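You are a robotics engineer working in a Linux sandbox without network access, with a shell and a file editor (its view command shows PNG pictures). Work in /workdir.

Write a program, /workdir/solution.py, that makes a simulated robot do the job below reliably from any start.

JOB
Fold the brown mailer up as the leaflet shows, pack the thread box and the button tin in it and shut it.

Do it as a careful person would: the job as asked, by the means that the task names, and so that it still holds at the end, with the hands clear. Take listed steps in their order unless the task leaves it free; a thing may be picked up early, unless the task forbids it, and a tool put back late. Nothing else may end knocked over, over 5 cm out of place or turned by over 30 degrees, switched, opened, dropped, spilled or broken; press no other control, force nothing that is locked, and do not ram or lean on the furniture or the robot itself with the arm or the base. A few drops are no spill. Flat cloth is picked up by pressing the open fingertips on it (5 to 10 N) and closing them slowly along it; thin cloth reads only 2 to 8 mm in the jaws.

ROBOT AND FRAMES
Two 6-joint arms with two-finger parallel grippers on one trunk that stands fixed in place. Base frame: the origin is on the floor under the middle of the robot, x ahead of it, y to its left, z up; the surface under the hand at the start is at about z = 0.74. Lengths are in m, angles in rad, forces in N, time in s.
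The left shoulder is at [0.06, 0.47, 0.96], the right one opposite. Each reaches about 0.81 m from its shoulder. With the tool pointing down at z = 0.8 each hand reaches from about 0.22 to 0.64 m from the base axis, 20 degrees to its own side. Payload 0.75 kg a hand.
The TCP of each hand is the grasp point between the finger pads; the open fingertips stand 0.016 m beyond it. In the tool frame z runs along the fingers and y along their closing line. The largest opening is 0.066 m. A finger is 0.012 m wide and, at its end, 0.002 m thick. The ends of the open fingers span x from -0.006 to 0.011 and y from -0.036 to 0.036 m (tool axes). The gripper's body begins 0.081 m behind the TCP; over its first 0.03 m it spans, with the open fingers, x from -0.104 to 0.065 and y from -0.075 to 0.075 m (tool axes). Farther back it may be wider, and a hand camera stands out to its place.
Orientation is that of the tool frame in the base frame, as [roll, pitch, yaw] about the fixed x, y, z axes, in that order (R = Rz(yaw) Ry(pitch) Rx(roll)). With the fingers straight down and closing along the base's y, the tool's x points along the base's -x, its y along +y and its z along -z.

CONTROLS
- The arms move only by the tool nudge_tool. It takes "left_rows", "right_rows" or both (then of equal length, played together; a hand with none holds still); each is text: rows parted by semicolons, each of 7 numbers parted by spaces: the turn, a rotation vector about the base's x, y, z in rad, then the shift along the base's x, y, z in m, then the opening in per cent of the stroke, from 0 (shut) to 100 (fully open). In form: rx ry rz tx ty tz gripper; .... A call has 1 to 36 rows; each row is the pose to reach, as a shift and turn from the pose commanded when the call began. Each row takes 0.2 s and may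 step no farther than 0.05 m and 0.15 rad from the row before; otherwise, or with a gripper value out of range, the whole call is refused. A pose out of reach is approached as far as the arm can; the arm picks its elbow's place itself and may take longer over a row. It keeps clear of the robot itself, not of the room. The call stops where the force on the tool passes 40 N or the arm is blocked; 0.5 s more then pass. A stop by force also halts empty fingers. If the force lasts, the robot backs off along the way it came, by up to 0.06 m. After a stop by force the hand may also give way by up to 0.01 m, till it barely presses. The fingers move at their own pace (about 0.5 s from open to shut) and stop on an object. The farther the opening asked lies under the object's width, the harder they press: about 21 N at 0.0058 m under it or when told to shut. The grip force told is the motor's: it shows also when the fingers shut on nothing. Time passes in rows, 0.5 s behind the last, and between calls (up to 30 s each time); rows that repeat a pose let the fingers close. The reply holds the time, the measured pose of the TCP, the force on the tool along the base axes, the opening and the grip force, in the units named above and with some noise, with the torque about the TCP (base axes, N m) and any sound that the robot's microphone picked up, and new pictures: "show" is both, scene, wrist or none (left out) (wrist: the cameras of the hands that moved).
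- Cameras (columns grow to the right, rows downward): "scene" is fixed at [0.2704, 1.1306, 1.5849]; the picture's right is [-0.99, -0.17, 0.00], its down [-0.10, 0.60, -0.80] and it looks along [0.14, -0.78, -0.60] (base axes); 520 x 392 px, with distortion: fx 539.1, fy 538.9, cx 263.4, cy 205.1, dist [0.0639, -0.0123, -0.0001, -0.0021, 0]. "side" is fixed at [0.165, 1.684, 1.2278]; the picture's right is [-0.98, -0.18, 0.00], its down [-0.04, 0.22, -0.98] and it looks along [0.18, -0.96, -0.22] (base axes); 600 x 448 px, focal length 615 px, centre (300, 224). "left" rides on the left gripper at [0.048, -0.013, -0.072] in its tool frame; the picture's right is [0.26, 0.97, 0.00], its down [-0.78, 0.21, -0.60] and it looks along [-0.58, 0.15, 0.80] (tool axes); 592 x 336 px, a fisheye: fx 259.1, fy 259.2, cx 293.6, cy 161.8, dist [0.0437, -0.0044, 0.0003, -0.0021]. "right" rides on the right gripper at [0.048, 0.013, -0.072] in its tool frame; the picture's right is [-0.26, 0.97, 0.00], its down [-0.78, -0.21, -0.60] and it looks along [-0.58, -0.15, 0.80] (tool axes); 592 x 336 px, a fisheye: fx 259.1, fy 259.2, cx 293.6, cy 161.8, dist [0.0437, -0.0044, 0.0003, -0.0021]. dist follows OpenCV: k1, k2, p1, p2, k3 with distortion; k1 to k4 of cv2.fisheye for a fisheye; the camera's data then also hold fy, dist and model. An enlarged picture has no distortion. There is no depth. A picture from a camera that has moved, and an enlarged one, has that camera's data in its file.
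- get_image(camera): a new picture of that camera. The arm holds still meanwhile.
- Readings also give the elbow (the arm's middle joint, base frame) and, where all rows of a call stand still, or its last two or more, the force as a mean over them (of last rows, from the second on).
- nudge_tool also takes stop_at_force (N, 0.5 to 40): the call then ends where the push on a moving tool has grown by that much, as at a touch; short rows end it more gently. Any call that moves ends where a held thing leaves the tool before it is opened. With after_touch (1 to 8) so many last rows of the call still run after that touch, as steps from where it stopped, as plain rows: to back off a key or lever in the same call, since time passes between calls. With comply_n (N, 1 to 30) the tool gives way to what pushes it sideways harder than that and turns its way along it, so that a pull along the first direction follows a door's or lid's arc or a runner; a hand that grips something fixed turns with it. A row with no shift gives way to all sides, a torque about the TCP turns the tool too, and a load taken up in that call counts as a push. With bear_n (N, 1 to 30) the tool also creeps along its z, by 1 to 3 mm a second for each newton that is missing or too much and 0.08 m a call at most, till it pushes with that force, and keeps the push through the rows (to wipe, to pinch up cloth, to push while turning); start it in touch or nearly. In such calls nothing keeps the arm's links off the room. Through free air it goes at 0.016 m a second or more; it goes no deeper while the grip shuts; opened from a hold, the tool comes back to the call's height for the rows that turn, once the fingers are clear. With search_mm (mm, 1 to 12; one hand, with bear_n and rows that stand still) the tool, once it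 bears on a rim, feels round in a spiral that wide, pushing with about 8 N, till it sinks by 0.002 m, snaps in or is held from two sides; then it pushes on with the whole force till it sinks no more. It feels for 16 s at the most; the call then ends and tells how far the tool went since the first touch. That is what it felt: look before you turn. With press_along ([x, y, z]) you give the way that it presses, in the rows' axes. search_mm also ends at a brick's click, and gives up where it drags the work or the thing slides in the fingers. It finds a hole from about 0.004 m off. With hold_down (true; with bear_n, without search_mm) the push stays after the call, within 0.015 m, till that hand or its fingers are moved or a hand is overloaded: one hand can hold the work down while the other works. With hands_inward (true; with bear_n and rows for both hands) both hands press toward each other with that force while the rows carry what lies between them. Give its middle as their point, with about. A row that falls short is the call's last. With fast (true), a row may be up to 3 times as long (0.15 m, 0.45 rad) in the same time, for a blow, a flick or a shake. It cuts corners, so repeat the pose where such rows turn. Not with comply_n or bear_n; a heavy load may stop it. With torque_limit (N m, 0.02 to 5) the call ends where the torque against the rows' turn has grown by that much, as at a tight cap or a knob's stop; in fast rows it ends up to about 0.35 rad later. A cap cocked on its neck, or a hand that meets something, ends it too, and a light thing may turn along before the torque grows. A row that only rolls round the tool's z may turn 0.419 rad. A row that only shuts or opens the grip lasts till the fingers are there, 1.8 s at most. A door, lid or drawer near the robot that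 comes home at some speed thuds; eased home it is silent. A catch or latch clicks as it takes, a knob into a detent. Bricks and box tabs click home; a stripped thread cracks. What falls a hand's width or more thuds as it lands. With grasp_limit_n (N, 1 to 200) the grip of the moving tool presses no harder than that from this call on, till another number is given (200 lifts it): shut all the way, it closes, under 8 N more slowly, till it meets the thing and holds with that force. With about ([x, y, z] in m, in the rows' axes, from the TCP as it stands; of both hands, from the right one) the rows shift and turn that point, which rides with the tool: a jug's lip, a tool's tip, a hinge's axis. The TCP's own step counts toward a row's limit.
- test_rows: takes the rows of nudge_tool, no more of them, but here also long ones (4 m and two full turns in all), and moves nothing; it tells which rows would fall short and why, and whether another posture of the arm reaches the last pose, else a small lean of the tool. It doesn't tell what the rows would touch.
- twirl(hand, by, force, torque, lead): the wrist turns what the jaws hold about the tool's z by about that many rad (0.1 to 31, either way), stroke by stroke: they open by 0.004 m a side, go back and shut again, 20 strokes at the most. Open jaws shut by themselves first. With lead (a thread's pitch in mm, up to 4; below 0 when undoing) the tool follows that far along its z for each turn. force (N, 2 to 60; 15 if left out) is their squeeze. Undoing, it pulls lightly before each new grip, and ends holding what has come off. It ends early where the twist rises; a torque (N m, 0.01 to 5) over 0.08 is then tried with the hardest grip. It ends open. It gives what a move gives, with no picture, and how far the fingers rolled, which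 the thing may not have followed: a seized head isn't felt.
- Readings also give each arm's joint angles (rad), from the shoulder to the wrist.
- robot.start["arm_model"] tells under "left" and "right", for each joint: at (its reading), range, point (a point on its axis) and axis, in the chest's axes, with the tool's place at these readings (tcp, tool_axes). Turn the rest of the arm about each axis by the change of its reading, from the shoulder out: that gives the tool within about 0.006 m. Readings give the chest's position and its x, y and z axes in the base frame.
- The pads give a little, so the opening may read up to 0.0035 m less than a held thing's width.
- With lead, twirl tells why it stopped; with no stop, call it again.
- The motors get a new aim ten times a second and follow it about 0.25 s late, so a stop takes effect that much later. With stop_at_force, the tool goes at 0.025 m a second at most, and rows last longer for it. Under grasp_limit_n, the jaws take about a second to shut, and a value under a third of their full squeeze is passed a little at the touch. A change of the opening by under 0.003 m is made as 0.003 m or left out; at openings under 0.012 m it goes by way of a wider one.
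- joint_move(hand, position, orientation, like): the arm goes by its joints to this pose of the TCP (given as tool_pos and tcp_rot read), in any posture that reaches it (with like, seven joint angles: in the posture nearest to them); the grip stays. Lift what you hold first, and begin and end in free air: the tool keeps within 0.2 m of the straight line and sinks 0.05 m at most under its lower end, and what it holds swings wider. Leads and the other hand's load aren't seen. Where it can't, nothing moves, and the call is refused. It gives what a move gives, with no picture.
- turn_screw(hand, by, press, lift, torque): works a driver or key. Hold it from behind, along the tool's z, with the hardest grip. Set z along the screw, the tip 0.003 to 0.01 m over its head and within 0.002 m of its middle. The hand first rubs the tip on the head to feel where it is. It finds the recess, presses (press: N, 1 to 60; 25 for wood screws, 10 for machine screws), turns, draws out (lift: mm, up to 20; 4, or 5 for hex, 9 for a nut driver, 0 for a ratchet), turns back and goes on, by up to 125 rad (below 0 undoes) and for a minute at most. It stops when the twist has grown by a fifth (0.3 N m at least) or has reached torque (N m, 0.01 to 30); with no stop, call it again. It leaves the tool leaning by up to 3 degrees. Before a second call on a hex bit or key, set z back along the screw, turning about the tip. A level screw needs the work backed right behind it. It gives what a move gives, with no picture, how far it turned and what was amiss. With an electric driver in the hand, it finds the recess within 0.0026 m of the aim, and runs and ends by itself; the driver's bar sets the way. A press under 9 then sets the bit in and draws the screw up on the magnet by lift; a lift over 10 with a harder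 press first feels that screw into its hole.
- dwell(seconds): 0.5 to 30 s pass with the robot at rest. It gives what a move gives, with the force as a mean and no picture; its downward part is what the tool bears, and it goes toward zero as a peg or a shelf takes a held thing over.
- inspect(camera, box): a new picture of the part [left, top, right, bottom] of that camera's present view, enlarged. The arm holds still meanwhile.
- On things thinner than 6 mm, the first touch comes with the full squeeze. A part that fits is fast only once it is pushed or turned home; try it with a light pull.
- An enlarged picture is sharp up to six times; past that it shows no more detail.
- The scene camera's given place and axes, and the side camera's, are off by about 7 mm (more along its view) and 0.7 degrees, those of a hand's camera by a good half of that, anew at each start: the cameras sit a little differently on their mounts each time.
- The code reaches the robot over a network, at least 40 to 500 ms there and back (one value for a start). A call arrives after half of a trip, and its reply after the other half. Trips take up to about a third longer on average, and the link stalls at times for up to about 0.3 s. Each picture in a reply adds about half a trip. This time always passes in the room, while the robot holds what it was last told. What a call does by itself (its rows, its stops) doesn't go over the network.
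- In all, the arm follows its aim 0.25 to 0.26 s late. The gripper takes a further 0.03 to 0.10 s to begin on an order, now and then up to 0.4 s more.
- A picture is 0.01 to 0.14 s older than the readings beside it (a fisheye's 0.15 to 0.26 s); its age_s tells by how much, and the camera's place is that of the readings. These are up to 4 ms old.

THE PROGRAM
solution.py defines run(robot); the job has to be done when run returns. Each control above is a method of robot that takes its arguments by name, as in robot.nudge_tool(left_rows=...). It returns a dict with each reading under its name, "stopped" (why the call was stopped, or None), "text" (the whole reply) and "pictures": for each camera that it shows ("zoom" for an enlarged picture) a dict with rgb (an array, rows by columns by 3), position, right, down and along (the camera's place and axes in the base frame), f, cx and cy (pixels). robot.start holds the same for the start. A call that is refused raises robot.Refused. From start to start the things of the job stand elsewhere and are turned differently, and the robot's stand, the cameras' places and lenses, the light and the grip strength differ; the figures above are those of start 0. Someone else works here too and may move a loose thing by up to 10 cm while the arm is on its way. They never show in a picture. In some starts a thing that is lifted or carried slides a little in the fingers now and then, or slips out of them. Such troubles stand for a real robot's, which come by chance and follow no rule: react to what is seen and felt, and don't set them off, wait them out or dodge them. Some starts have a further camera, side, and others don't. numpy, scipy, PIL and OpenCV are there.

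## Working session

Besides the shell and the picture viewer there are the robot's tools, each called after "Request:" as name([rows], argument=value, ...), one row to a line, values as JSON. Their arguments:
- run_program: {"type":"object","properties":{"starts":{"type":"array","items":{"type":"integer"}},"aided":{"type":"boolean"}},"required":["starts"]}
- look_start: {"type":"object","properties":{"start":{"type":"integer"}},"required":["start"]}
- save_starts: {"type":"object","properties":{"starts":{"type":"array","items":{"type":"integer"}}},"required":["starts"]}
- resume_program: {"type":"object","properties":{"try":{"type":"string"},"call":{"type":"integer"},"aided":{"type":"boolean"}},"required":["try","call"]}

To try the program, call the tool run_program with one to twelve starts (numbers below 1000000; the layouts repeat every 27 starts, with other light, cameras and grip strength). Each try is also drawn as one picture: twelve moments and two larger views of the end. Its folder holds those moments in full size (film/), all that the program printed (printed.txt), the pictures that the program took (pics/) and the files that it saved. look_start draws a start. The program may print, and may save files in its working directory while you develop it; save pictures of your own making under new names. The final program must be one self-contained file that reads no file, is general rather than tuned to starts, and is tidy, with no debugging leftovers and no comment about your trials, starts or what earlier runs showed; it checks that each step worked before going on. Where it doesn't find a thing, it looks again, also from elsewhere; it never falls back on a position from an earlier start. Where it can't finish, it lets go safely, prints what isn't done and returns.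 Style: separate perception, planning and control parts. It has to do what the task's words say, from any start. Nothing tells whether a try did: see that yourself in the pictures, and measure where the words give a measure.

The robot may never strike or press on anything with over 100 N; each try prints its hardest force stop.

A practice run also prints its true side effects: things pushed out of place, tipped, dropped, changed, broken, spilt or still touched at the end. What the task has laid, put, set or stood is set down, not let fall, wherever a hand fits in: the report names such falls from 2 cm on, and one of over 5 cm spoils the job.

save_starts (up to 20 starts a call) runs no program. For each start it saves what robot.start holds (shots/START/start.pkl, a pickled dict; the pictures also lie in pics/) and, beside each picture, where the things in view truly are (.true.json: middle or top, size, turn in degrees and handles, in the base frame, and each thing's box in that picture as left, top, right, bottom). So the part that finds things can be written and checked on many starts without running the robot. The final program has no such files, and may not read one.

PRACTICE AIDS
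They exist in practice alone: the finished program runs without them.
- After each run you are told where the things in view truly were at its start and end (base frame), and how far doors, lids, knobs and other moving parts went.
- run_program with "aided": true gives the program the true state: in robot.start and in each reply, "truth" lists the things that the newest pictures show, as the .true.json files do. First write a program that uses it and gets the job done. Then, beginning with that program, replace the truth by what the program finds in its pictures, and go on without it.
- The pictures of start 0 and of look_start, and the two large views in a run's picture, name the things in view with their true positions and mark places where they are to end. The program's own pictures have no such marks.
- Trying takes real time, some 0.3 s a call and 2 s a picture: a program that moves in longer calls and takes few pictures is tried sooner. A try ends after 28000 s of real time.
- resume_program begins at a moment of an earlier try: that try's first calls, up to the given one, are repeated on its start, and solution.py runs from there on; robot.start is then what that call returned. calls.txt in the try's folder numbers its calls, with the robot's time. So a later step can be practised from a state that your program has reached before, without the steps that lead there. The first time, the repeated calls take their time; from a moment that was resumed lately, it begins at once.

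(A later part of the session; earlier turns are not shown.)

```bash
cd /workdir && cat src/d_planning.py; cat dev.py; cat build.py
```

```text
# ---------------------------------------------------------------- planning

def survey_poses(hand, mailer):
    """Poses that show the blank to a hand's camera from differing postures."""
    spot = apply(mailer, [0.03, 0.03 * SIDES[hand.side], 0])
    way = spot - hand.kinematics.shoulder
    facing = rot(UP * np.arctan2(way[1], way[0]))
    poses = []
    for back, aside, spin, distance in [(10, 0, 0, 0.14), (35, -20, 60, 0.12), (0, 15, 100, 0.11),
                                        (35, 0, 0, 0.09), (30, 25, -50, 0.12), (5, -20, -100, 0.11)]:
        for more in [*range(0, 60, 5), -10, -20, -30]:
            rotation = facing @ attitude((-back - more, aside), spin)
            tip = pose(rotation, spot - rotation[:, 2] * (distance + abs(more) * MM))
            if ease(hand, [tip]) > 0.1 and tip[2, 3] > TABLE_Z + 0.06:
                poses.append(tip)
                break
    return poses


def drawn_back(tip, distance):
    return shifted(tip, -distance * tip[:3, 2])


def ease(hand, way):
    """How safely a hand can follow straight lines through the poses; below 0 it cannot."""
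    tips = [between(a, b, part) for a, b in zip(way, way[1:]) for part in (0, 0.25, 0.5, 0.75)] + [way[-1]]
    rows = [hand.joints_for(tip) for tip in tips]
    margin = min(hand.kinematics.margin(joints) for joints in rows)
    if margin < 0 or np.abs(np.diff(rows + rows[-1:], axis=0)).max() > 0.7:
        return -1.0
    return min(margin, 10 * min(platform_distance(hand_points(tip, OPENING)) for tip in tips) - 0.01)


def easiest(options, rate, enough=0.15):
    """The first option that rates well enough, else the best."""
    best = (0.0, None)
    for option in options:
        rating = rate(option)
        if rating >= enough:
            return option
        best = max(best, (rating, option), key=lambda pair: pair[0])
    if best[1] is None:
        raise Failure("a place is out of the hand's reach")
    return best[1]


def arm_solid(hand, joints):
    """Points of a hand and its forearm, and their radii."""
    tip, axes = hand.tip_at(joints), hand.kinematics.chain(joints)[1]
    points = np.vstack([hand_points(tip, hand.grip * OPENING / 100), apply(tip, hand.load)])
    forearm = np.linspace(axes[2], axes[4], 10)
    return np.vstack([points, forearm]), np.r_[np.zeros(len(points)), np.full(len(forearm), 0.04)]


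def clearance(hand, joints, mailer, other):
    """The least distance of an arm from the mailer, the other arm, the platform and low things on the table."""
    (points, radii), (others, other_radii) = arm_solid(hand, joints), arm_solid(other, other.aim)
    gaps, nearest = cKDTree(others).query(points)
    return min((mailer.distance(points) - radii).min(), (gaps - radii - other_radii[nearest]).min(),
               platform_distance(points), points[:, 2].min() - TABLE_Z - 0.02)


def rest_pose(hand):
    side = SIDES[hand.side]
    return pose(attitude(spin=-30 * side), (0.34, 0.33 * side, 0.98))


def watch_poses(hand, mailer):
    """Poses beside the mailer from which the hand's camera sees all of it, the best first."""
    side, (x, y) = SIDES[hand.side], mailer.frame[:2, 3]
    nearer = np.clip(x - 0.05, 0.28, 0.34)
    poses = [pose(attitude((15, 45 * side), -15 * side), (x + 0.01, y + 0.125 * side, TABLE_Z + 0.21)),
             pose(attitude((0, 15 * side), -50 * side), (nearer, y + 0.2 * side, TABLE_Z + 0.225)),
             rest_pose(hand)]
    if mailer.angles["lid"] > 45:  # only a low view shows how far the lid stands over the walls
        poses.insert(0, pose(attitude((12, 68 * side), -15 * side), (x - 0.005, y + 0.19 * side, TABLE_Z + 0.125)))
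    return ([tip for tip in poses if hand.margin(tip) > 0.08] + poses[-1:] * 2)[:3]


def look_down_pose(hand, spot):
    """A pose that shows a spot on the table to the hand's camera, clear of its fingers."""
    way = np.append(unit((hand.kinematics.shoulder - spot)[:2]), 0)
    rotations = [attitude(lean * way[:2], spin) for lean in (15, 30, 45) for spin in (180, 90 * SIDES[hand.side])]
    spots = [spot + way * max(0, np.linalg.norm((hand.kinematics.shoulder - spot)[:2]) - reach) for reach in (1, 0.6)]
    return easiest([drawn_back(pose(rotation, spot), 0.19) for spot in spots for rotation in rotations], hand.margin)


def front_grasp(hand, mailer, angle):
    """The pose in which a hand straddles the front wall, when this stands at that angle."""
    side, u = SIDES[hand.side], -51.5 - 48 / np.tan(np.radians(angle))
    return mailer.tool((u, 28 * side, 42), (0, 38 if side > 0 else -45), -90 * side)


def side_grasp(hand, mailer):
    """The pose in which a hand straddles its finished side wall; the left hand stays clear of the folded wing."""
    u, lean, spin = (-22, 35, 0) if hand.side == "left" else (0, 17, 180)
    return mailer.tool((u, 84 * SIDES[hand.side], 44), (-lean, 0), spin)


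def choose_slide(hands, mailer, target):
    """The hand and the wall by which to slide the mailer; a hand at the front wall would touch a folded wing."""
    def rate(option):
        hand, wall = option
        if wall == "side":
            grasp, end = side_grasp(hand, mailer), side_grasp(hand, Mailer(target))
        else:
            grasp, end = front_grasp(hand, mailer, mailer.angles["front"]), front_grasp(hand, Mailer(target), 90)
        return ease(hand, [drawn_back(grasp, 0.045), grasp, end])

    by_side = [(hand, "side") for hand in hands if hand.side == "left" and mailer.angles["left wing"] > 45]
    return easiest(by_side + [(hand, "front") for hand in hands], rate, 0.1)


def way_down(mailer, hold):
    """Poses that bring the fingertips down on the flat card at a spot, with a lean and a spin."""
    over = mailer.tool((*hold[0], 12), *hold[1:])
    return [shifted(drawn_back(over, 0.04), 0.03 * UP), over, shifted(over, -9 * MM * UP)]


def flat_hold(hand, mailer):
    """Where the right hand bears on the flat right side, out of the way of the walls."""
    holds = [((-15, -129), (lean, -41), 89) for lean in (0, -8, -16, -24)]
    return easiest(holds, lambda hold: ease(hand, way_down(mailer, hold)), 0.1)


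def drag_holds(hands, mailer, target):
    """For each hand that can, where it bears on its own side of the flat blank all the way to the target."""
    def spare_ease(hand, hold):
        return min(ease(hand, way_down(end, hold)) for end in (mailer, Mailer(target))) - 0.1

    spots = {"left": [(25, 120), (25, 60), (25, 0)], "right": [(25, -130), (25, -185), (-25, -185)]}
    holds = {}
    for hand in hands:
        side = SIDES[hand.side]
        options = [(spot, (ahead, aside * side), -89 * side)
                   for spot in spots[hand.side] for ahead in (0, 12, -12, -24) for aside in (10, 25, 41)]
        with suppress(Failure):
            holds[hand] = easiest(options, partial(spare_ease, hand), 0.05)
    if not holds:
        raise Failure("the mailer lies out of reach")
    return holds


def grasps_of(good):
    """Grasps across a good, first those that lean as the hand must lean in the mailer."""
    return [good.frame @ pose(rot(UP * np.radians(turn)) @ attitude((-lean, 0), 180), 7 * MM * UP)
            for lean in (17, 9, 0) for turn in range(0, 360, 30 if good.round else 180)]


def grasp_ease(hand, mailer, grasp):
    """How safely a hand can come down to a grasp, past the mailer."""
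    way = [shifted(grasp, rise * UP) for rise in (0.08, 0.04, 0)]
    return min(ease(hand, way), 15 * (min(mailer.distance(hand_points(tip, OPENING)).min() for tip in way) - 0.01))


def choose_grasp(hand, good, mailer):
    return easiest(grasps_of(good), partial(grasp_ease, hand, mailer), 0.25)


def corner_spots(lid, tuck, radius=30):
    """Spots in mm on the outer faces of tuck flap and lid, near their crease, when they stand at those angles."""
    frames = panel_frames({"back": 90, "lid": lid, "tuck": tuck})
    return [apply(frames[name], np.array([210.2 + beyond, 15, -1.5]) * MM) / MM
            for name, beyond in (("tuck", radius), ("lid", -radius))]


def on_lid(mailer, lid, lean, width=66):
    """A pose with the rear finger on the lid, and the opening in mm."""
    return mailer.tool(corner_spots(lid, 90)[1], (-lean, 0), -90, width / 2), width


def work_places(table_edge, z):
    """Where the mailer is to lie for prising up its front wall, for the work on its flat sides and for
    the rest: clear of the platform, the table's edge and the tray, and within both hands' reach."""
    first, second, third = np.maximum([0.378, 0.372, 0.355], table_edge + np.array([0.13, 0.06, 0.06]))
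    return [flat_pose(x, y, 0, z) for x, y in ((first, 0.215), (second, 0.215), (third, 0.095 - (third - 0.355) / 2))]


def lies_at(mailer, place, distance, degrees):
    offset = inverse(place) @ mailer.frame
    return np.linalg.norm(offset[:2, 3]) < distance and abs(rotvec(offset[:3, :3])[2]) < np.radians(degrees)


def behind_back_wall(angle, radius, v, gap):
    """A point in mm behind the back wall or the lid, when these stand at that angle."""
    sine, cosine = np.sin(np.radians(angle)), np.cos(np.radians(angle))
    return 51.5 + radius * cosine + gap * sine, v, radius * sine - gap * cosine


def plan_travel(hand, tip, mailer, other):
    """Postures through which a hand gets to a pose, by the joints' direct ways, without touching anything."""
    side, here = SIDES[hand.side], hand.goal
    shifts, rest = ([0, 0, 0.06], [0, 0.08 * side, 0.06], [0, 0.15 * side, 0.12]), rest_pose(hand)
    pairs = [(shifted(here, shift), shifted(tip, shift)) for shift in shifts]
    routes = [(), *((via,) for pair in pairs for via in pair), *pairs, (rest,), *((a, rest, b) for a, b in pairs)]
    routes = [[*map(hand.joints_for, route), hand.joints_near(tip)] for route in routes]
    routes = [route for route in routes if min(map(hand.kinematics.margin, route)) > 0]

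    def room(route):
        return min(clearance(hand, joints, mailer, other) for a, b in zip([hand.aim] + route, route)
                   for joints in np.linspace(a, b, int(np.abs(b - a).max() / 0.1) + 3))

    if not routes:
        raise Failure(f"the {hand.side} hand cannot reach {np.round(tip[:3, 3], 2)}")
    at_ends = min(clearance(hand, joints, mailer, other) for joints in (hand.aim, routes[0][-1]))
    return easiest(routes, lambda route: 1 + room(route), 1 + min(0.015, at_ends - 2 * MM))


# For each ear, the hand's lean as it begins to push, its lean at the end, and its spin.
EAR_ATTITUDES = {"left back ear": ((8, 49), (-18, 47), -180), "right back ear": ((-2, -51), (-12, -47), 0),
                 "left front ear": ((15, 45), (15, 45), -180), "right front ear": ((14, -47), (9, -49), 222)}


def beside_ear(hand, mailer, end, angle, radius=35, gap=3):
    """The pose of the shut fingers behind an ear that stands at that angle. They rise as it
    turns and touch it with their tips only, so that its lower edge stays off the card."""
    name, part = f"{hand.side} {end} ear", np.clip(angle / 60, 0, 1)
    first, last, spin = EAR_ATTITUDES[name]
    flat = ((67 + 8 * part) * (1 if end == "back" else -1), SIDES[hand.side] * (84.8 + radius), -gap)
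    u, v, z = apply(panel_frames({**mailer.angles, name: angle})[name], np.array(flat) * MM) / MM
    return mailer.tool((u, v, max(z, 15)), np.add(first, part * np.subtract(last, first)), spin)


def astride_wing(hand, mailer, u, v):
    """A pose of the open hand about a wing of the upright lid, with its rear finger at that place in mm."""
    side = SIDES[hand.side]
    return mailer.tool((u, v * side, 112), (0, 48 * side), -90 * side, 33 * side)


def astride_side(hand, mailer, v, z, width, spin=0, lean=0):
    """A pose of the hand about a side, with its inner finger at that place in mm, and the opening."""
    side = SIDES[hand.side]
    return mailer.tool((-12, side * v, z), (-8, lean * side), (spin - 180) * side, side * width / 2), width


def outside_side(hand, mailer, v, z, width, tilt):
    """The same with the outer finger at that place; as `tilt` goes from 0 to 1, the inner one rises over the side."""
    side = SIDES[hand.side]
    lean, spin = (11 * tilt - 8, 32 * tilt * side), (30 * tilt - 180) * side
    return mailer.tool((-12 - 16 * tilt, side * v, z), lean, spin, -side * width / 2), width


def search_spots(mailer):
    """Spots to look at for a lost good: a grid over the right hand's reach, from its middle out, then the mailer."""
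    grid = [np.array([x, y, TABLE_Z]) for y in (-0.21, -0.07, -0.35) for x in (0.33, 0.48)]
    return grid + [mailer.frame[:3, 3]]



# ---- development harness
import pickle, zlib, base64, json, traceback
np.set_printoptions(precision=1, suppress=True, linewidth=200)
class Spy:
    def __init__(s, robot, calls=0): s._r=robot; s.start=robot.start; s.Refused=robot.Refused; s.calls=calls; s.log=[]; s.obs=[]; s.truth={}; s.arms=None; s.t=0; s._t(robot.start)
    def _t(s,r):
        s.t=r.get('t',s.t)
        for t in r.get('truth',[]): s.truth[t['name'].replace('brown mailer ','')]=dict(t,call=s.calls)
    def __getattr__(s,n):
        f=getattr(s._r,n)
        def g(**kw):
            r=f(**kw); s.calls+=1; s._t(r)
            e=dict(call=s.calls,fn=n,kw={k:v for k,v in kw.items() if not k.endswith('rows')},moved=[k[:-5] for k in kw if k.endswith('rows')],r={k:v for k,v in r.items() if k!='pictures'},
                   where=[(x.name,x.lineno) for x in traceback.extract_stack()[-8:-1]])
            if s.arms:
                e['hands']={k:dict(aim=h.aim.copy(),cmd=h.command.copy(),heading=h.heading.copy(),trim=h.trim.copy(),offsets=h.offsets.copy(),mount=h.mount.copy(),joints=h.joints.copy(),grip=h.grip) for k,h in s.arms.hands.items()}
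                e['frame']=s.job.mailer.frame
            s.log.append(e)
            if r.get('heard'): say('  [%d] heard %s'%(s.calls,r['heard']))
            if r.get('stopped'): say('  [%d] %s'%(s.calls,'(left tool)' if 'left the tool' in r['stopped'] else r['stopped'][11:70]))
            return r
        return g
LOG=[]
def say(*a): LOG.append(' '.join(map(str,a)))
def checkpoint(job,name):
    A=job.arms; sp=A.robot; r=A.reply; A.robot=A.reply=None
    class P(pickle.Pickler):
        def reducer_override(s,o):
            if isinstance(o,type) and o.__name__ in CLASSES: return str,('@'+o.__name__,)
            if type(o).__name__ in CLASSES and not isinstance(o,type): return dict,(),None,None,iter([('@',type(o).__name__)]+list(o.__dict__.items()))
            return NotImplemented
    with open(f'ck_{name}.pkl','wb') as f: P(f).dump((sp.calls,job))
    A.robot,A.reply=sp,r
CLASSES=('Job','Arms','Hand','Kinematics','Mailer','Good','Skills')
def loadobj(o,seen=None):
    seen={} if seen is None else seen
    if isinstance(o,(dict,list)) and id(o) in seen: return seen[id(o)]
    if isinstance(o,dict) and '@' in o:
        x=seen[id(o)]=object.__new__(globals()[o['@']]); x.__dict__.update({k:loadobj(v,seen) for k,v in o.items() if k!='@'}); return x
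    if isinstance(o,dict): x=seen[id(o)]={}; x.update({k:loadobj(v,seen) for k,v in o.items()}); return x
    if isinstance(o,list): return [loadobj(v,seen) for v in o]
    return o
def begin(robot):
    if STATE:
        calls,o=pickle.loads(zlib.decompress(base64.b64decode(STATE))); job=loadobj(o); sp=Spy(robot,calls); job.arms.robot=sp
    else:
        sp=Spy(robot); job=Job(sp); job.cams={c:{k:v for k,v in d.items() if k!='rgb'} for c,d in robot.start['pictures'].items() if c in('scene','side')}; job.at=0
    sp.arms=job.arms; sp.job=job; return job
def sh(k): return ''.join(w[0] for w in k.split()).upper() if ' ' in k else k
TN={n:n+' wall' for n in('front','back','left outer','right outer','left inner','right inner')}
TN.update({'left top':'left wall top','right top':'right wall top','left wing':'left lid wing','right wing':'right lid wing','tuck':'tuck flap'})
def fing(job,hand,tag=''):
    Mi=inverse(job.mailer.frame); w=hand.width/2+.0003
    f=lambda T:' '.join('(%.0f %.0f %.0f)'%tuple(p) for p in apply(Mi@T,[[0,w,0],[0,-w,0]] if w>.002 else [[0,0,0]])*1000)
    say(' ',hand.side[0],tag,f(hand.tip),'miss (%.0f %.0f %.0f)'%tuple(Mi[:3,:3]@(hand.tip-hand.goal)[:3,3]*1000),'w%.1f'%(hand.width*1000),'F(%.0f %.0f %.0f)'%tuple(Mi[:3,:3]@hand.force))
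def zoom(job,c,half=.24,at=(0,0,.05)):
    p=Picture(dict(job.cams[c],rgb=np.zeros((4,4,3)))); P=apply(job.mailer.frame,at); px=p.project(P); r=p.focal[0]*half/np.linalg.norm(P-p.frame[:3,3])
    W,H=(520,392) if c=='scene' else (600,448)
    b=[int(max(0,px[0]-r)),int(max(0,px[1]-r*.75)),int(min(W,px[0]+r)),int(min(H,px[1]+r*.75))]
    return job.arms.robot.inspect(camera=c,box=b)['pictures']['zoom']
def fresh(job,c0): return {k:t for k,t in job.arms.robot.truth.items() if t['call']>c0}
def angles_of(T): return {n:T[TN.get(n,n)]['now'] for n in PANELS if TN.get(n,n) in T}
def line(T,only=None):
    m=T.get('brown mailer')
    return ('(%.0f %.0f %.0f y%.0f t%.0f) '%(*np.array(m['centre'])*1000,m['yaw']+90,m['tilt']) if m else '(?) ')+' '.join('%s=%.0f'%(sh(n),a) for n,a in angles_of(T).items() if (only is None and abs(a)>2) or (only and only(n,a)))
def snap(job,cams=('side','scene'),half=.17,at=(0,0,.05),tag=''):
    c0=job.arms.robot.calls
    for c in cams:
        if c in job.cams: zoom(job,c,half,at)
    say('  S[%d]'%job.arms.robot.calls,tag,line(fresh(job,c0)))
def jpeg(a): return cv2.imencode('.png',np.asarray(a,np.uint8))[1].tobytes()
look0=Arms.look
def look(self,hand):
    name=hand.side
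    raw={}; P=Picture.__init__
    def init(s,data,frame=None): raw.update(data); P(s,data,frame)
    Picture.__init__=init
    try: p=look0(self,hand)
    finally: Picture.__init__=P
    p.raw=dict(raw,rgb=jpeg(raw['rgb']),name=name); return p
Arms.look=look
def record(job,pictures,kind,changed,T):
    sp=job.arms.robot
    sp.obs.append(dict(call=sp.calls,kind=kind,changed=changed,step=job.at,frame=job.mailer.frame.copy(),angles=dict(job.mailer.angles),fixed=set(job.mailer.fixed),truth=T,holder=job.holder and job.holder.side,
        pics=[(p.raw,p.frame) for p in pictures],hands={k:(h.joints.copy(),h.width,h.offsets) for k,h in job.arms.hands.items()}))
def since(job,n):
    sp=job.arms.robot; return fresh(job,[e['call'] for e in sp.log if e['fn']=='get_image'][-n]-1)
measure0,note0,recover0,track0,locate0=Job.measure,Job.note,Job.recover,track,locate
LAST={}
def track(*a): LAST['t']=track0(*a); return LAST['t']
def measure(job,pictures,changed,enough):
    sp=job.arms.robot; T=since(job,len(pictures)); record(job,pictures,'mailer',changed,T); old=dict(job.mailer.angles)
    ok=measure0(job,pictures,changed,enough); m,q=LAST['t']; t=T.get('brown mailer'); A=angles_of(T); yaw=np.degrees(rotvec(m.frame[:3,:3])[2]); few=len(changed)<9
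    say(' O[%d] q%.2f (%.0f %.0f y%.0f)'%(sp.calls,q,*m.frame[:2,3]*1000,yaw),'d(%.0f %.0f %.0f)'%(*(m.frame[:2,3]-t['centre'][:2])*1000,yaw-t['yaw']-90) if t else '','t%.0f'%t['tilt'] if t and t['tilt']>2 else '',
        ' '.join('%s=%.0f/%s'%(sh(n),a,'%.0f'%A[n] if n in A else '?') for n,a in m.angles.items() if (few and n in changed) or abs(a-old[n])>4 or abs(a-A.get(n,a))>5))
    return ok
def note(job,good,pictures):
    ok=q=note0(job,good,pictures); T=since(job,len(pictures)); record(job,pictures,'good',good.name,T); t=T.get(good.name); f=good.frame
    say(' G[%d]'%job.arms.robot.calls,good.name,'q%.2f'%q,'' if good.frame is None else 'uv(%.0f %.0f)'%tuple(job.place_in_mailer(good)[:2]),
        '' if t is None else 'z%.0f t%.0f'%(t['centre'][2]*1000,t['tilt']),'' if t is None or f is None else 'd(%.0f %.0f %.0f)'%(*(f[:2,3]-t['centre'][:2])*1000,0 if good.round else (np.degrees(rotvec(f[:3,:3])[2])-t['yaw']+90)%180-90))
    return ok
def trouble(e): return '%s %s'%(str(e)[:90],' '.join('%s:%d'%(f.name,f.lineno) for f in traceback.extract_tb(e.__traceback__)[1:] if f.name not in('play','move','follow','line')))
def recover(job,changed):
    import sys; e=sys._getframe(1).f_locals.get('trouble'); say(' RECOVER[%d]'%job.arms.robot.calls,trouble(e) if isinstance(e,Exception) else e)
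    if STRICT: raise RuntimeError('strict')
    recover0(job,changed)
STRICT=False
Job.measure,Job.note,Job.recover=measure,note,recover
read0=Hand.read
def read(s,r): read0(s,r); s.force=np.array(r[s.side+'_ft_force'])
Hand.read=read
Skills.wing_scale=dict.fromkeys(SIDES,1.); Hand.anchored=True; Mailer.fixed=set()
def tell(n):
    f=getattr(Skills,n)
    def g(s,*a,**k): say('  >',n,'[%d]'%s.arms.robot.calls); return f(s,*a,**k)
    setattr(Skills,n,g)
for n in ('catch_side','hold_ear','loosen_side','lay_wing_back','drag','put_back'): tell(n)
def go(job,last=99):
    if job.places is None: job.survey(); job.observe()
    S=job.steps()
    for k,s in enumerate(S):
        if job.at<=k<=last:
            job.at=k; checkpoint(job,'%02d'%k); say('#%d [%d] t%.0f %s'%(k,job.arms.robot.calls,job.arms.robot.t,s[0])); job.carry_out(s); job.at=k+1
    if last==99: job.clear_hands()
def run(robot):
    job=begin(robot); out='DONE'
    try: experiment(job)
    except Exception as e: out='FAILURE %s %s'%(type(e).__name__,trouble(e)); say(out)
    checkpoint(job,'end'); pickle.dump(job.arms.robot.log,open('log.pkl','wb')); pickle.dump(job.arms.robot.obs,open('obs.pkl','wb'))
    open('say.txt','w').write('\n'.join(LOG)+'\n'); print('step',job.at,out[:200])
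import sys,glob,zlib,base64,pickle
# build.py final | build.py exp.py [checkpoint.pkl] [-t (truth in place of perception)]
true='-t' in sys.argv; a=[x for x in sys.argv if x!='-t']
src='\n\n\n'.join(open(f).read().strip('\n') for f in sorted(glob.glob('src/*.py')))+'\n'
if a[1]!='final':
    st=''
    if len(a)>2:
        b=open(a[2],'rb').read(); st=base64.b64encode(zlib.compress(b)).decode(); print('resume at call',pickle.loads(b)[0])
    src+='\nTRUE=%r\nSTATE=%r\n'%(true,st)+open('dev.py').read()+open(a[1]).read()
compile(src,'solution.py','exec')
open('solution.py','w').write(src.rstrip()+'\n')
```

```bash
cd /workdir && cat src/e_control.py; sed -n 1,140p src/b_models.py
```

```text
# ---------------------------------------------------------------- control: the arms

FRICTION = np.array([3, 13, 11, 6, 8, 8]) * 1e-3  # how far each joint trails its command, rad
STIFFNESS = np.array([45, 265, 227, 10.4, 37, 10.4])  # N m a radian
MOST_TRIM = np.array([0.08, 0.03, 0.03, 0.2, 0.08, 0.08])  # as much as some 10 N at the fingertips need
ROW_TIME = 0.2
NO_LOAD = np.zeros((0, 3))


def step_length(a, b):
    """The step between two poses, as a part of the longest that a row may take."""
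    return max(np.linalg.norm((b - a)[:3, 3]) / 0.048, np.linalg.norm(rotvec(b[:3, :3] @ a[:3, :3].T)) / 0.145)


def short_steps(commands, steps):
    """The steps (for each hand a pose and a grip), with the too long ones split."""
    out = []
    for step in steps:
        parts = int(max(step_length(commands[hand], step[hand][0]) for hand in step)) + 1
        out += [{hand: (between(commands[hand], goal, (i + 1) / parts), grip) for hand, (goal, grip) in step.items()}
                for i in range(parts)]
        commands = {hand: goal for hand, (goal, _) in step.items()}
    return out


class Hand:
    """One arm. Poses given to it are true poses of the point between the fingertips."""

    def __init__(self, side, start):
        self.side = side
        self.kinematics = Kinematics(start, side)
        self.offsets, self.trim, self.heading = np.zeros(6), np.zeros(6), np.zeros(6)
        self.push, self.pushing_finger = np.zeros(3), 0
        self.load = NO_LOAD  # points of what the hand carries
        self.read(start)
        self.aim, self.grip, self.anchored = self.joints.copy(), 100.0, False
        self.told_mount = inverse(self.kinematics.forward(self.joints)) @ Picture(start["pictures"][side]).told
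        self.mount = self.seen_mount = self.told_mount
        self.mount_weight = np.diag(1 / MOUNT_SPREAD)
        self.command = self.kinematics.forward(self.joints + self.sag(self.joints))

    def read(self, reply):
        self.joints = np.array(reply[f"{self.side}_joint angles"])[Kinematics.JOINTS]
        self.width = reply[f"{self.side}_gripper_width"]
        if self.width < 0.03:  # narrower than any good
            self.load = NO_LOAD

    def tip_at(self, joints):
        return self.kinematics.forward(joints + self.offsets) @ pose(position=TIP)

    def joints_for(self, tip):
        joints = self.kinematics.solve(tip @ pose(position=-TIP))
        return None if joints is None else joints - self.offsets

    def joints_near(self, tip):
        """Joint angles for a pose; at the end of the arm's reach or by the platform, for that pose leaned a little."""
        def room(pose_):
            return min(self.margin(pose_), 10 * platform_distance(hand_points(pose_, self.grip * OPENING / 100)) - 0.04)

        leaned = tip
        for lean in np.radians([2, 4, 6, 8]):
            if room(leaned) > 0.04:
                break
            axes = [rot(UP * way) @ [lean, 0, 0] for way in np.radians(range(0, 360, 30))]
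            leaned = max((turn_about(tip[:3, 3], axis) @ tip for axis in axes), key=room)
        return self.joints_for(leaned)

    def margin(self, tip):
        return self.kinematics.margin(self.joints_for(tip))

    @property
    def tip(self):
        return self.tip_at(self.joints)

    @property
    def goal(self):
        return self.tip_at(self.aim)

    @property
    def camera(self):
        return self.kinematics.forward(self.joints + self.offsets) @ self.mount

    def parts(self):
        """Points of the convex parts of hand and forearm, as they stand."""
        elbow, _, wrist = self.kinematics.chain(self.joints)[1][2:5]
        forearm = np.linspace(elbow, wrist, 6)[:, None] + 0.04 * np.vstack([np.eye(3), -np.eye(3)])
        return hand_parts(self.tip, self.width) + [forearm.reshape(-1, 3)]

    def sag(self, joints):
        """What to add to the joints' command against their sagging under the arm's weight."""
        upper, fore = np.sin(joints[1] + self.kinematics.crook), np.sin(joints[1] + joints[2])
        return -np.array([0, 0.012 * upper + 0.009 * fore, 0.007 * fore, 0, 0, 0])

    def strain(self, joints):
        """What to add to the joints' command so that the pushing finger exerts its push."""
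        lever = self.kinematics.forward(joints)[:3, :3] @ (TIP + [0, self.pushing_finger * self.width / 2, 0])
        return self.kinematics.jacobian(joints).T @ np.r_[self.push, np.cross(lever, self.push)] / STIFFNESS

    def command_for(self, joints):
        """Take `joints` as the next aim; the pose to command for it, leading each joint by its friction."""
        slack = 0.03 if np.linalg.norm(self.push) > 3 else 0.003  # a loaded joint is slow to change its friction's sign
        self.heading = np.clip(self.heading + (joints - self.aim) / slack, -1, 1)
        self.aim = joints
        lead = self.sag(joints) + self.strain(joints) + self.trim + FRICTION * self.heading
        return self.kinematics.forward(joints + lead)

    def rows(self, steps):
        """The text of one call's rows, from pairs of a pose to command and a grip."""
        begin, self.command = self.command, steps[-1][0]
        rows = [(*rotvec(c[:3, :3] @ begin[:3, :3].T), *(c - begin)[:3, 3], grip) for c, grip in steps]
        return ";".join(" ".join(f"{x:.6f}" for x in row) for row in rows)

    def halted(self):
        """A stop has made the measured pose the commanded one."""
        self.aim, self.command = self.joints.copy(), self.kinematics.forward(self.joints)
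        self.trim, self.push = np.zeros(6), np.zeros(3)

    def correct(self, bearing, gain=0.8):
        """Trim the command by what the hand misses of its aim, except along the direction it bears on."""
        level = self.joints_for(shifted(self.goal, bearing * (bearing @ (self.tip - self.goal)[:3, 3])))
        miss = (self.aim if level is None else level) - self.joints
        overshot = (miss * self.heading < 0) & (np.abs(miss) > 0.002)
        self.heading = np.where(overshot, -np.sign(self.heading), self.heading)
        self.trim = np.clip(self.trim + gain * miss * np.where(overshot, 0.5, 1), -MOST_TRIM, MOST_TRIM)

    def row_counts(self, tips, speed):
        counts = []
        for a, b in zip([self.goal, *tips], tips):
            turn = np.linalg.norm(rotvec(b[:3, :3] @ a[:3, :3].T))
            way = max(np.linalg.norm((b - a)[:3, 3]), turn * 0.1)
            counts.append(max(1, int(np.ceil(max(way / (speed * ROW_TIME), turn / 0.1) - 0.01))))
        return counts

    def line(self, tips, speed=0.1):
        """Joint angles, row by row, along straight lines through the poses."""
        rows = [self.joints_near(between(a, b, (k + 1) / count))
                for a, b, count in zip([self.goal, *tips], tips, self.row_counts(tips, speed)) for k in range(count)]
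        if min(self.kinematics.margin(joints) for joints in rows) < 0:
            raise Failure(f"the {self.side} hand cannot reach {np.round(tips[-1][:3, 3], 3)}")
        return rows

    def swing(self, postures):
        """Joint angles, row by row, on the joints' direct ways through the postures."""
        rows = []
        for a, b in zip([self.aim] + postures, postures):
            rates = [self.kinematics.jacobian(joints) @ (b - a) for joints in np.linspace(a, b, 5)]
            count = int(max(max(np.linalg.norm(r[:3]) / 0.033, np.linalg.norm(r[3:]) / 0.11) for r in rates)) + 1
            rows += list(np.linspace(a, b, count + 1)[1:])
        return rows


class Arms:
    """Both arms and the cameras."""

    def __init__(self, robot):
        self.robot = robot
        self.hands = {side: Hand(side, robot.start) for side in SIDES}
        self.left, self.right = self.hands["left"], self.hands["right"]
        self.reply, self.clicks = None, 0

    def call(self, control, **arguments):
        """Use one of the robot's moving controls and take in its readings."""
        try:
            self.reply = getattr(self.robot, control)(**arguments)
        except self.robot.Refused as refusal:
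            raise Stopped(f"a move was refused: {refusal}") from refusal
        self.clicks += "click" in (self.reply.get("heard") or "")
        for hand in self.hands.values():
            hand.read(self.reply)

    def anchor(self, hand, command=None):
        """Make the commanded pose known by giving it outright; where that is refused, the measured one has to do."""
        command = hand.command_for(hand.aim) if command is None else command
        hand.command, hand.anchored = hand.kinematics.forward(hand.joints), False
        with suppress(Stopped):
            self.call("joint_move", hand=hand.side, position=command[:3, 3].tolist(),
                      orientation=Rotation.from_matrix(command[:3, :3]).as_euler("xyz").tolist(),
                      like=np.insert(hand.joints, 2, 0.0).tolist())
            hand.anchored = not self.reply["stopped"]
            hand.command = command if hand.anchored else hand.kinematics.forward(hand.joints)

    def give_up(self, reason):
        """A stop has reset both hands' commands."""
        for hand in self.hands.values():
            hand.halted()
            self.anchor(hand)
        raise Stopped(reason)

    def play(self, paths, grips=None, **options):
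        """Run rows of joint angles; `paths` maps hands to their rows, `grips` gives a grip for each row."""
        steps = []
        for k in range(max(len(path) for path in paths.values())):
            for hand in paths if grips is not None else ():
                hand.grip = grips[k]
            steps.append({hand: (hand.command_for(path[min(k, len(path) - 1)]), hand.grip)
                          for hand, path in paths.items()})
        while steps:
            steps = short_steps({hand: hand.command for hand in steps[0]}, steps)
            rows = {f"{hand.side}_rows": hand.rows([step[hand] for step in steps[:36]]) for hand in steps[0]}
            self.call("nudge_tool", **rows, **options)
            stopped, done = self.reply["stopped"] or "", 36
            if "left the tool" in stopped:
                done = int(stopped.split("row ")[1].split()[0])
                steps = self.take_up(steps, done)
            elif stopped or "out of reach" in self.reply["text"]:
                self.give_up(stopped or "a hand could not follow its way")
            else:
                steps = steps[done:]

    def take_up(self, steps, done):
        """Card that slides between the fingers stops a call and resets both hands' commands: restore
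        them, and give the steps that remain."""
        idle = {hand: (hand.command, hand.grip) for hand in self.hands.values() if hand not in steps[0]}
        for hand in idle:
            self.anchor(hand, hand.kinematics.forward(hand.joints))
        for hand, (command, _) in steps[done - 1].items():
            self.anchor(hand, command)
        return [{**step, **idle} for step in steps[done:] or steps[-1:]]

    def move(self, hand, *tips, speed=0.1, widths=None, **options):
        """Go along straight lines through the poses, with the fingers `widths` apart at them."""
        grips = None
        if widths is not None:
            ends = np.cumsum([0, *hand.row_counts(tips, speed)])
            at_ends = [hand.grip, *(100 * np.array(widths) / OPENING)]
            grips = np.interp(np.arange(ends[-1]) + 1, ends, at_ends).clip(0, 100)
        self.play({hand: hand.line(tips, speed)}, grips, **options)

    def move_together(self, tips, speed):
        """Take hands along straight lines to their poses, in step."""
        count = max(hand.row_counts([tip], speed)[0] for hand, tip in tips.items())
        self.play({hand: hand.line([between(hand.goal, tip, (k + 1) / count) for k in range(count)], 2 * speed)
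                   for hand, tip in tips.items()})

    def other(self, hand):
        return self.right if hand is self.left else self.left

    def travel(self, hand, tip, mailer):
        """Go to a pose through free air."""
        hand.trim, hand.push = np.zeros(6), np.zeros(3)
        self.play({hand: hand.swing(plan_travel(hand, tip, mailer, self.other(hand)))})
        if not hand.anchored or np.linalg.norm((hand.tip - hand.goal)[:3, 3]) > 0.014:
            self.anchor(hand)

    def set_grip(self, hand, width, **options):
        hand.grip = float(np.clip(100 * width / OPENING, 0, 100))
        self.play({hand: [hand.aim] * 3}, **options)

    def settle(self, hand, bearing=np.zeros(3)):
        """Trim the command until the hand is where it is aimed, except along the direction it bears on."""
        for _ in range(2):
            miss = (hand.tip - hand.goal)[:3, 3]
            if np.linalg.norm(miss - bearing * (bearing @ miss)) < 2 * MM:
                break
            hand.correct(bearing)
            self.play({hand: [hand.aim]})

    def press(self, hand, force, finger=0, aside=0):
        """Bear down where the hand stands with about that force, and push with the vector `aside`."""
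        hand.push, hand.pushing_finger = aside - UP * force, finger
        hand.heading = np.clip(hand.strain(hand.aim) / FRICTION, -1, 1)
        self.play({hand: [hand.aim] * 2})

    def wait(self, seconds):
        self.call("dwell", seconds=seconds)
        if self.reply["stopped"]:
            self.give_up(self.reply["stopped"])

    def look(self, hand):
        picture = Picture(self.robot.get_image(camera=hand.side)["pictures"][hand.side], hand.camera)
        picture.hide(hand.parts()[:2] + self.other(hand).parts())
        return picture

    def look_over_scene(self):
        picture = Picture(self.robot.get_image(camera="scene")["pictures"]["scene"])
        picture.hide(self.left.parts() + self.right.parts())
        return picture


# ---------------------------------------------------------------- models

CARD = 3 * MM
OPENING = 0.066
FULL_GRIP = 200  # the grasp limit that is none
TIP = np.array([2.5, 0, 17]) * MM  # middle between the fingertips, in the tool frame


class Panel:
    """A stiff panel of the blank. The mailer's frame has its origin in the middle of the
    floor panel, x toward the lid and y to the left; a positive angle folds a panel up."""

    def __init__(self, parent, pivot, outward, outline, creases):
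        self.parent = parent
        self.pivot = np.append(pivot, 0) * MM
        self.axis = np.cross(np.append(outward, 0), UP)
        self.outline = np.c_[outline, np.zeros(len(outline))] * MM
        self.creases = creases  # indices of the outline's sides that are no cut edges


def mailer_panels():
    def both(half):
        return half + [(x, -y) for x, y in half[::-1]]

    def across(half):
        return half + [(-x, y) for x, y in half[::-1]]

    panels = {
        "floor": Panel(None, (0, 0), (0, 0), both([(-51.5, 88.2), (51.5, 88.2)]), {0, 1, 2, 3}),
        "front": Panel("floor", (-51.5, 0), (-1, 0),
                       both([(-101, 3), (-104, 8), (-110.5, 10), (-110.5, 85.5), (-51.5, 85.5)]), {3, 4, 5}),
        "back": Panel("floor", (51.5, 0), (1, 0), both([(51.5, 85.5), (110.4, 85.5)]), {0, 1, 2, 3}),
        "lid": Panel("back", (110.4, 0), (1, 0), both([(110.4, 77.5), (210.2, 77.5)]), {0, 1, 2, 3}),
        "tuck": Panel("lid", (210.2, 0), (1, 0),
                      both([(210.2, 72.7), (241, 72.6), (249.5, 70.9), (256.4, 66), (261.2, 59), (262.9, 51)]), {11}),
    }
    ear = [(55, 84.8), (55, 128.5), (58.5, 132), (93, 132), (107, 108), (108.5, 84.8)]
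    wing = [(113.5, 76.8), (113.8, 83), (119.6, 97.3), (135, 112.8), (155, 126.6), (186, 126.6), (203.7, 76.8)]
    for side, s in SIDES.items():
        def add(name, parent, y, outline, creases):
            panels[f"{side} {name}"] = Panel(parent, (0, s * y), (0, s), [(a, s * b) for a, b in outline], creases)

        add("outer", "floor", 88.2, across([(53, 88.2), (53, 147.2)]), {1, 3})
        add("top", f"{side} outer", 147.2, across([(49, 147.2), (49, 154.2)]), {1, 3})
        add("inner", f"{side} top", 154.2, across([(49, 154.2), (46, 211.3), (10, 211.3), (10, 214.3)]), {2, 3, 4, 7})
        add("front ear", "front", 84.8, [(-a, b) for a, b in ear], {5})
        add("back ear", "back", 84.8, ear, {5})
        add("wing", "lid", 76.8, wing, {6})
    return panels


PANELS = mailer_panels()
CREASES = list(PANELS)[1:]  # each is named for the panel that it turns
FLAPS = [name for name in CREASES if name.endswith(("ear", "wing", "tuck"))]


def panel_frames(angles):
    """Where each panel's part of the flat blank has gone, for crease angles in degrees."""
    frames = {}
    for name, panel in PANELS.items():
        if panel.parent is None:
            frames[name] = np.eye(4)
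        else:
            turn = turn_about(panel.pivot, panel.axis * np.radians(angles.get(name, 0.0)))
            frames[name] = frames[panel.parent] @ turn
    return frames


def rim_samples(panel, spacing=4 * MM):
    """Points along a panel's outline, their outward normals, and whether they lie on a cut edge."""
    ring, points, normals, cut = panel.outline, [], [], []
    sense = np.sign(np.cross(ring, np.roll(ring, -1, 0))[:, 2].sum())
    for i, (a, b) in enumerate(zip(ring, np.roll(ring, -1, 0))):
        count = max(1, int(np.linalg.norm(b - a) / spacing))
        points += [a + (b - a) * (k + 0.5) / count for k in range(count)]
        normals += [sense * np.cross(unit(b - a), UP)] * count
        cut += [i not in panel.creases and count > 1] * count
    return np.array(points), np.array(normals), np.array(cut)


RIM, RIM_NORMALS, RIM_CUT = (np.concatenate(parts) for parts in zip(*map(rim_samples, PANELS.values())))
RIM_PANEL = np.repeat(np.arange(len(PANELS)), [len(rim_samples(panel)[0]) for panel in PANELS.values()])


def inside_outline(outline, points):
    x, y = points[..., 0, None], points[..., 1, None]
    (x0, y0), (x1, y1) = outline[:, :2].T, np.roll(outline, -1, 0)[:, :2].T
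    crosses = ((y0 > y) != (y1 > y)) & (x < x0 + (y - y0) * (x1 - x0) / (y1 - y0 + 1e-15))
    return crosses.sum(-1) % 2 == 1


def panel_distance(name, frame, points):
    """Distance of points from a panel whose part of the flat blank has gone to `frame`."""
    local, ring = apply(inverse(frame), points), PANELS[name].outline[:, :2]
    sides, offsets = np.roll(ring, -1, 0) - ring, local[:, None, :2] - ring
    along = np.clip((offsets * sides).sum(-1) / (sides ** 2).sum(-1), 0, 1)
    aside = np.linalg.norm(offsets - along[..., None] * sides, axis=-1).min(1) * ~inside_outline(ring, local)
    return np.hypot(aside, local[:, 2]) - CARD / 2


def blank_border():
    """Samples of the flat blank's outer border, on its upper face."""
    free = RIM_CUT & ~np.any([inside_outline(p.outline, RIM + 5 * MM * RIM_NORMALS) for p in PANELS.values()], axis=0)
    return RIM[free] + UP * CARD / 2, RIM_NORMALS[free]


def finger_border():
    """Points and tangents of the open fingers' ends, as the hand's own camera sees them."""
    near, far, outer = np.array([[7.5, 33.3, 17.2], [-2.4, 33.3, 17.2], [7.5, 35.5, 17.2]]) * MM
    up_outer, up_far = np.array([0.208, 0.41, -1]), np.array([-0.348, 0.093, -1])
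    rise, part = np.arange(3, 36, 2)[:, None] * MM, np.linspace(0.2, 0.8, 6)[:, None]
    points = np.vstack([outer + rise * up_outer, near + part * (far - near), far + rise * up_far])
    tangents = unit(np.vstack([0 * rise - up_outer, 0 * part + far - near, 0 * rise + up_far]))
    mirror = np.array([1, -1, 1])
    return np.vstack([points, points * mirror]), np.vstack([tangents, -tangents * mirror])


def frustum(low, high):
    """A lattice through a solid between two rectangles, each (height behind the fingertips,
    least x, most x, least y, most y) in mm, in the axes of the tool."""
    def spread(a, b):
        return np.linspace(a, b, int(abs(b - a) / 18) + 2)

    points = []
    for height in spread(low[0], high[0]):
        _, x0, x1, y0, y1 = np.add(low, np.subtract(high, low) * (height - low[0]) / (high[0] - low[0]))
        points += [(x, y, -height) for x in spread(x0, x1) for y in spread(y0, y1)]
    return np.array(points) * MM


FINGER = np.vstack([frustum((0, -5, 5, 0, 2.5), (62, -28, 18, 6, 27)),
                    frustum((70, -26, 16, 6, 27), (80, -23, 14, 6, 27))])
PALM = [frustum((86, -30, 25, -76, 76), (116, -30, 25, -76, 76)),  # the fingers' rail
        frustum((130, -37, 28, -26, 26), (225, -37, 28, -28, 28)),  # the wrist
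        frustum((113, -112, -64, -22, 22), (158, -102, -32, -22, 22)),  # what stands out opposite the camera
        frustum((80, 38, 64, -25, 25), (105, 25, 60, -25, 25))]  # the camera


def hand_parts(tip, width):
    """Points of a hand's convex parts; the two fingers come first."""
```

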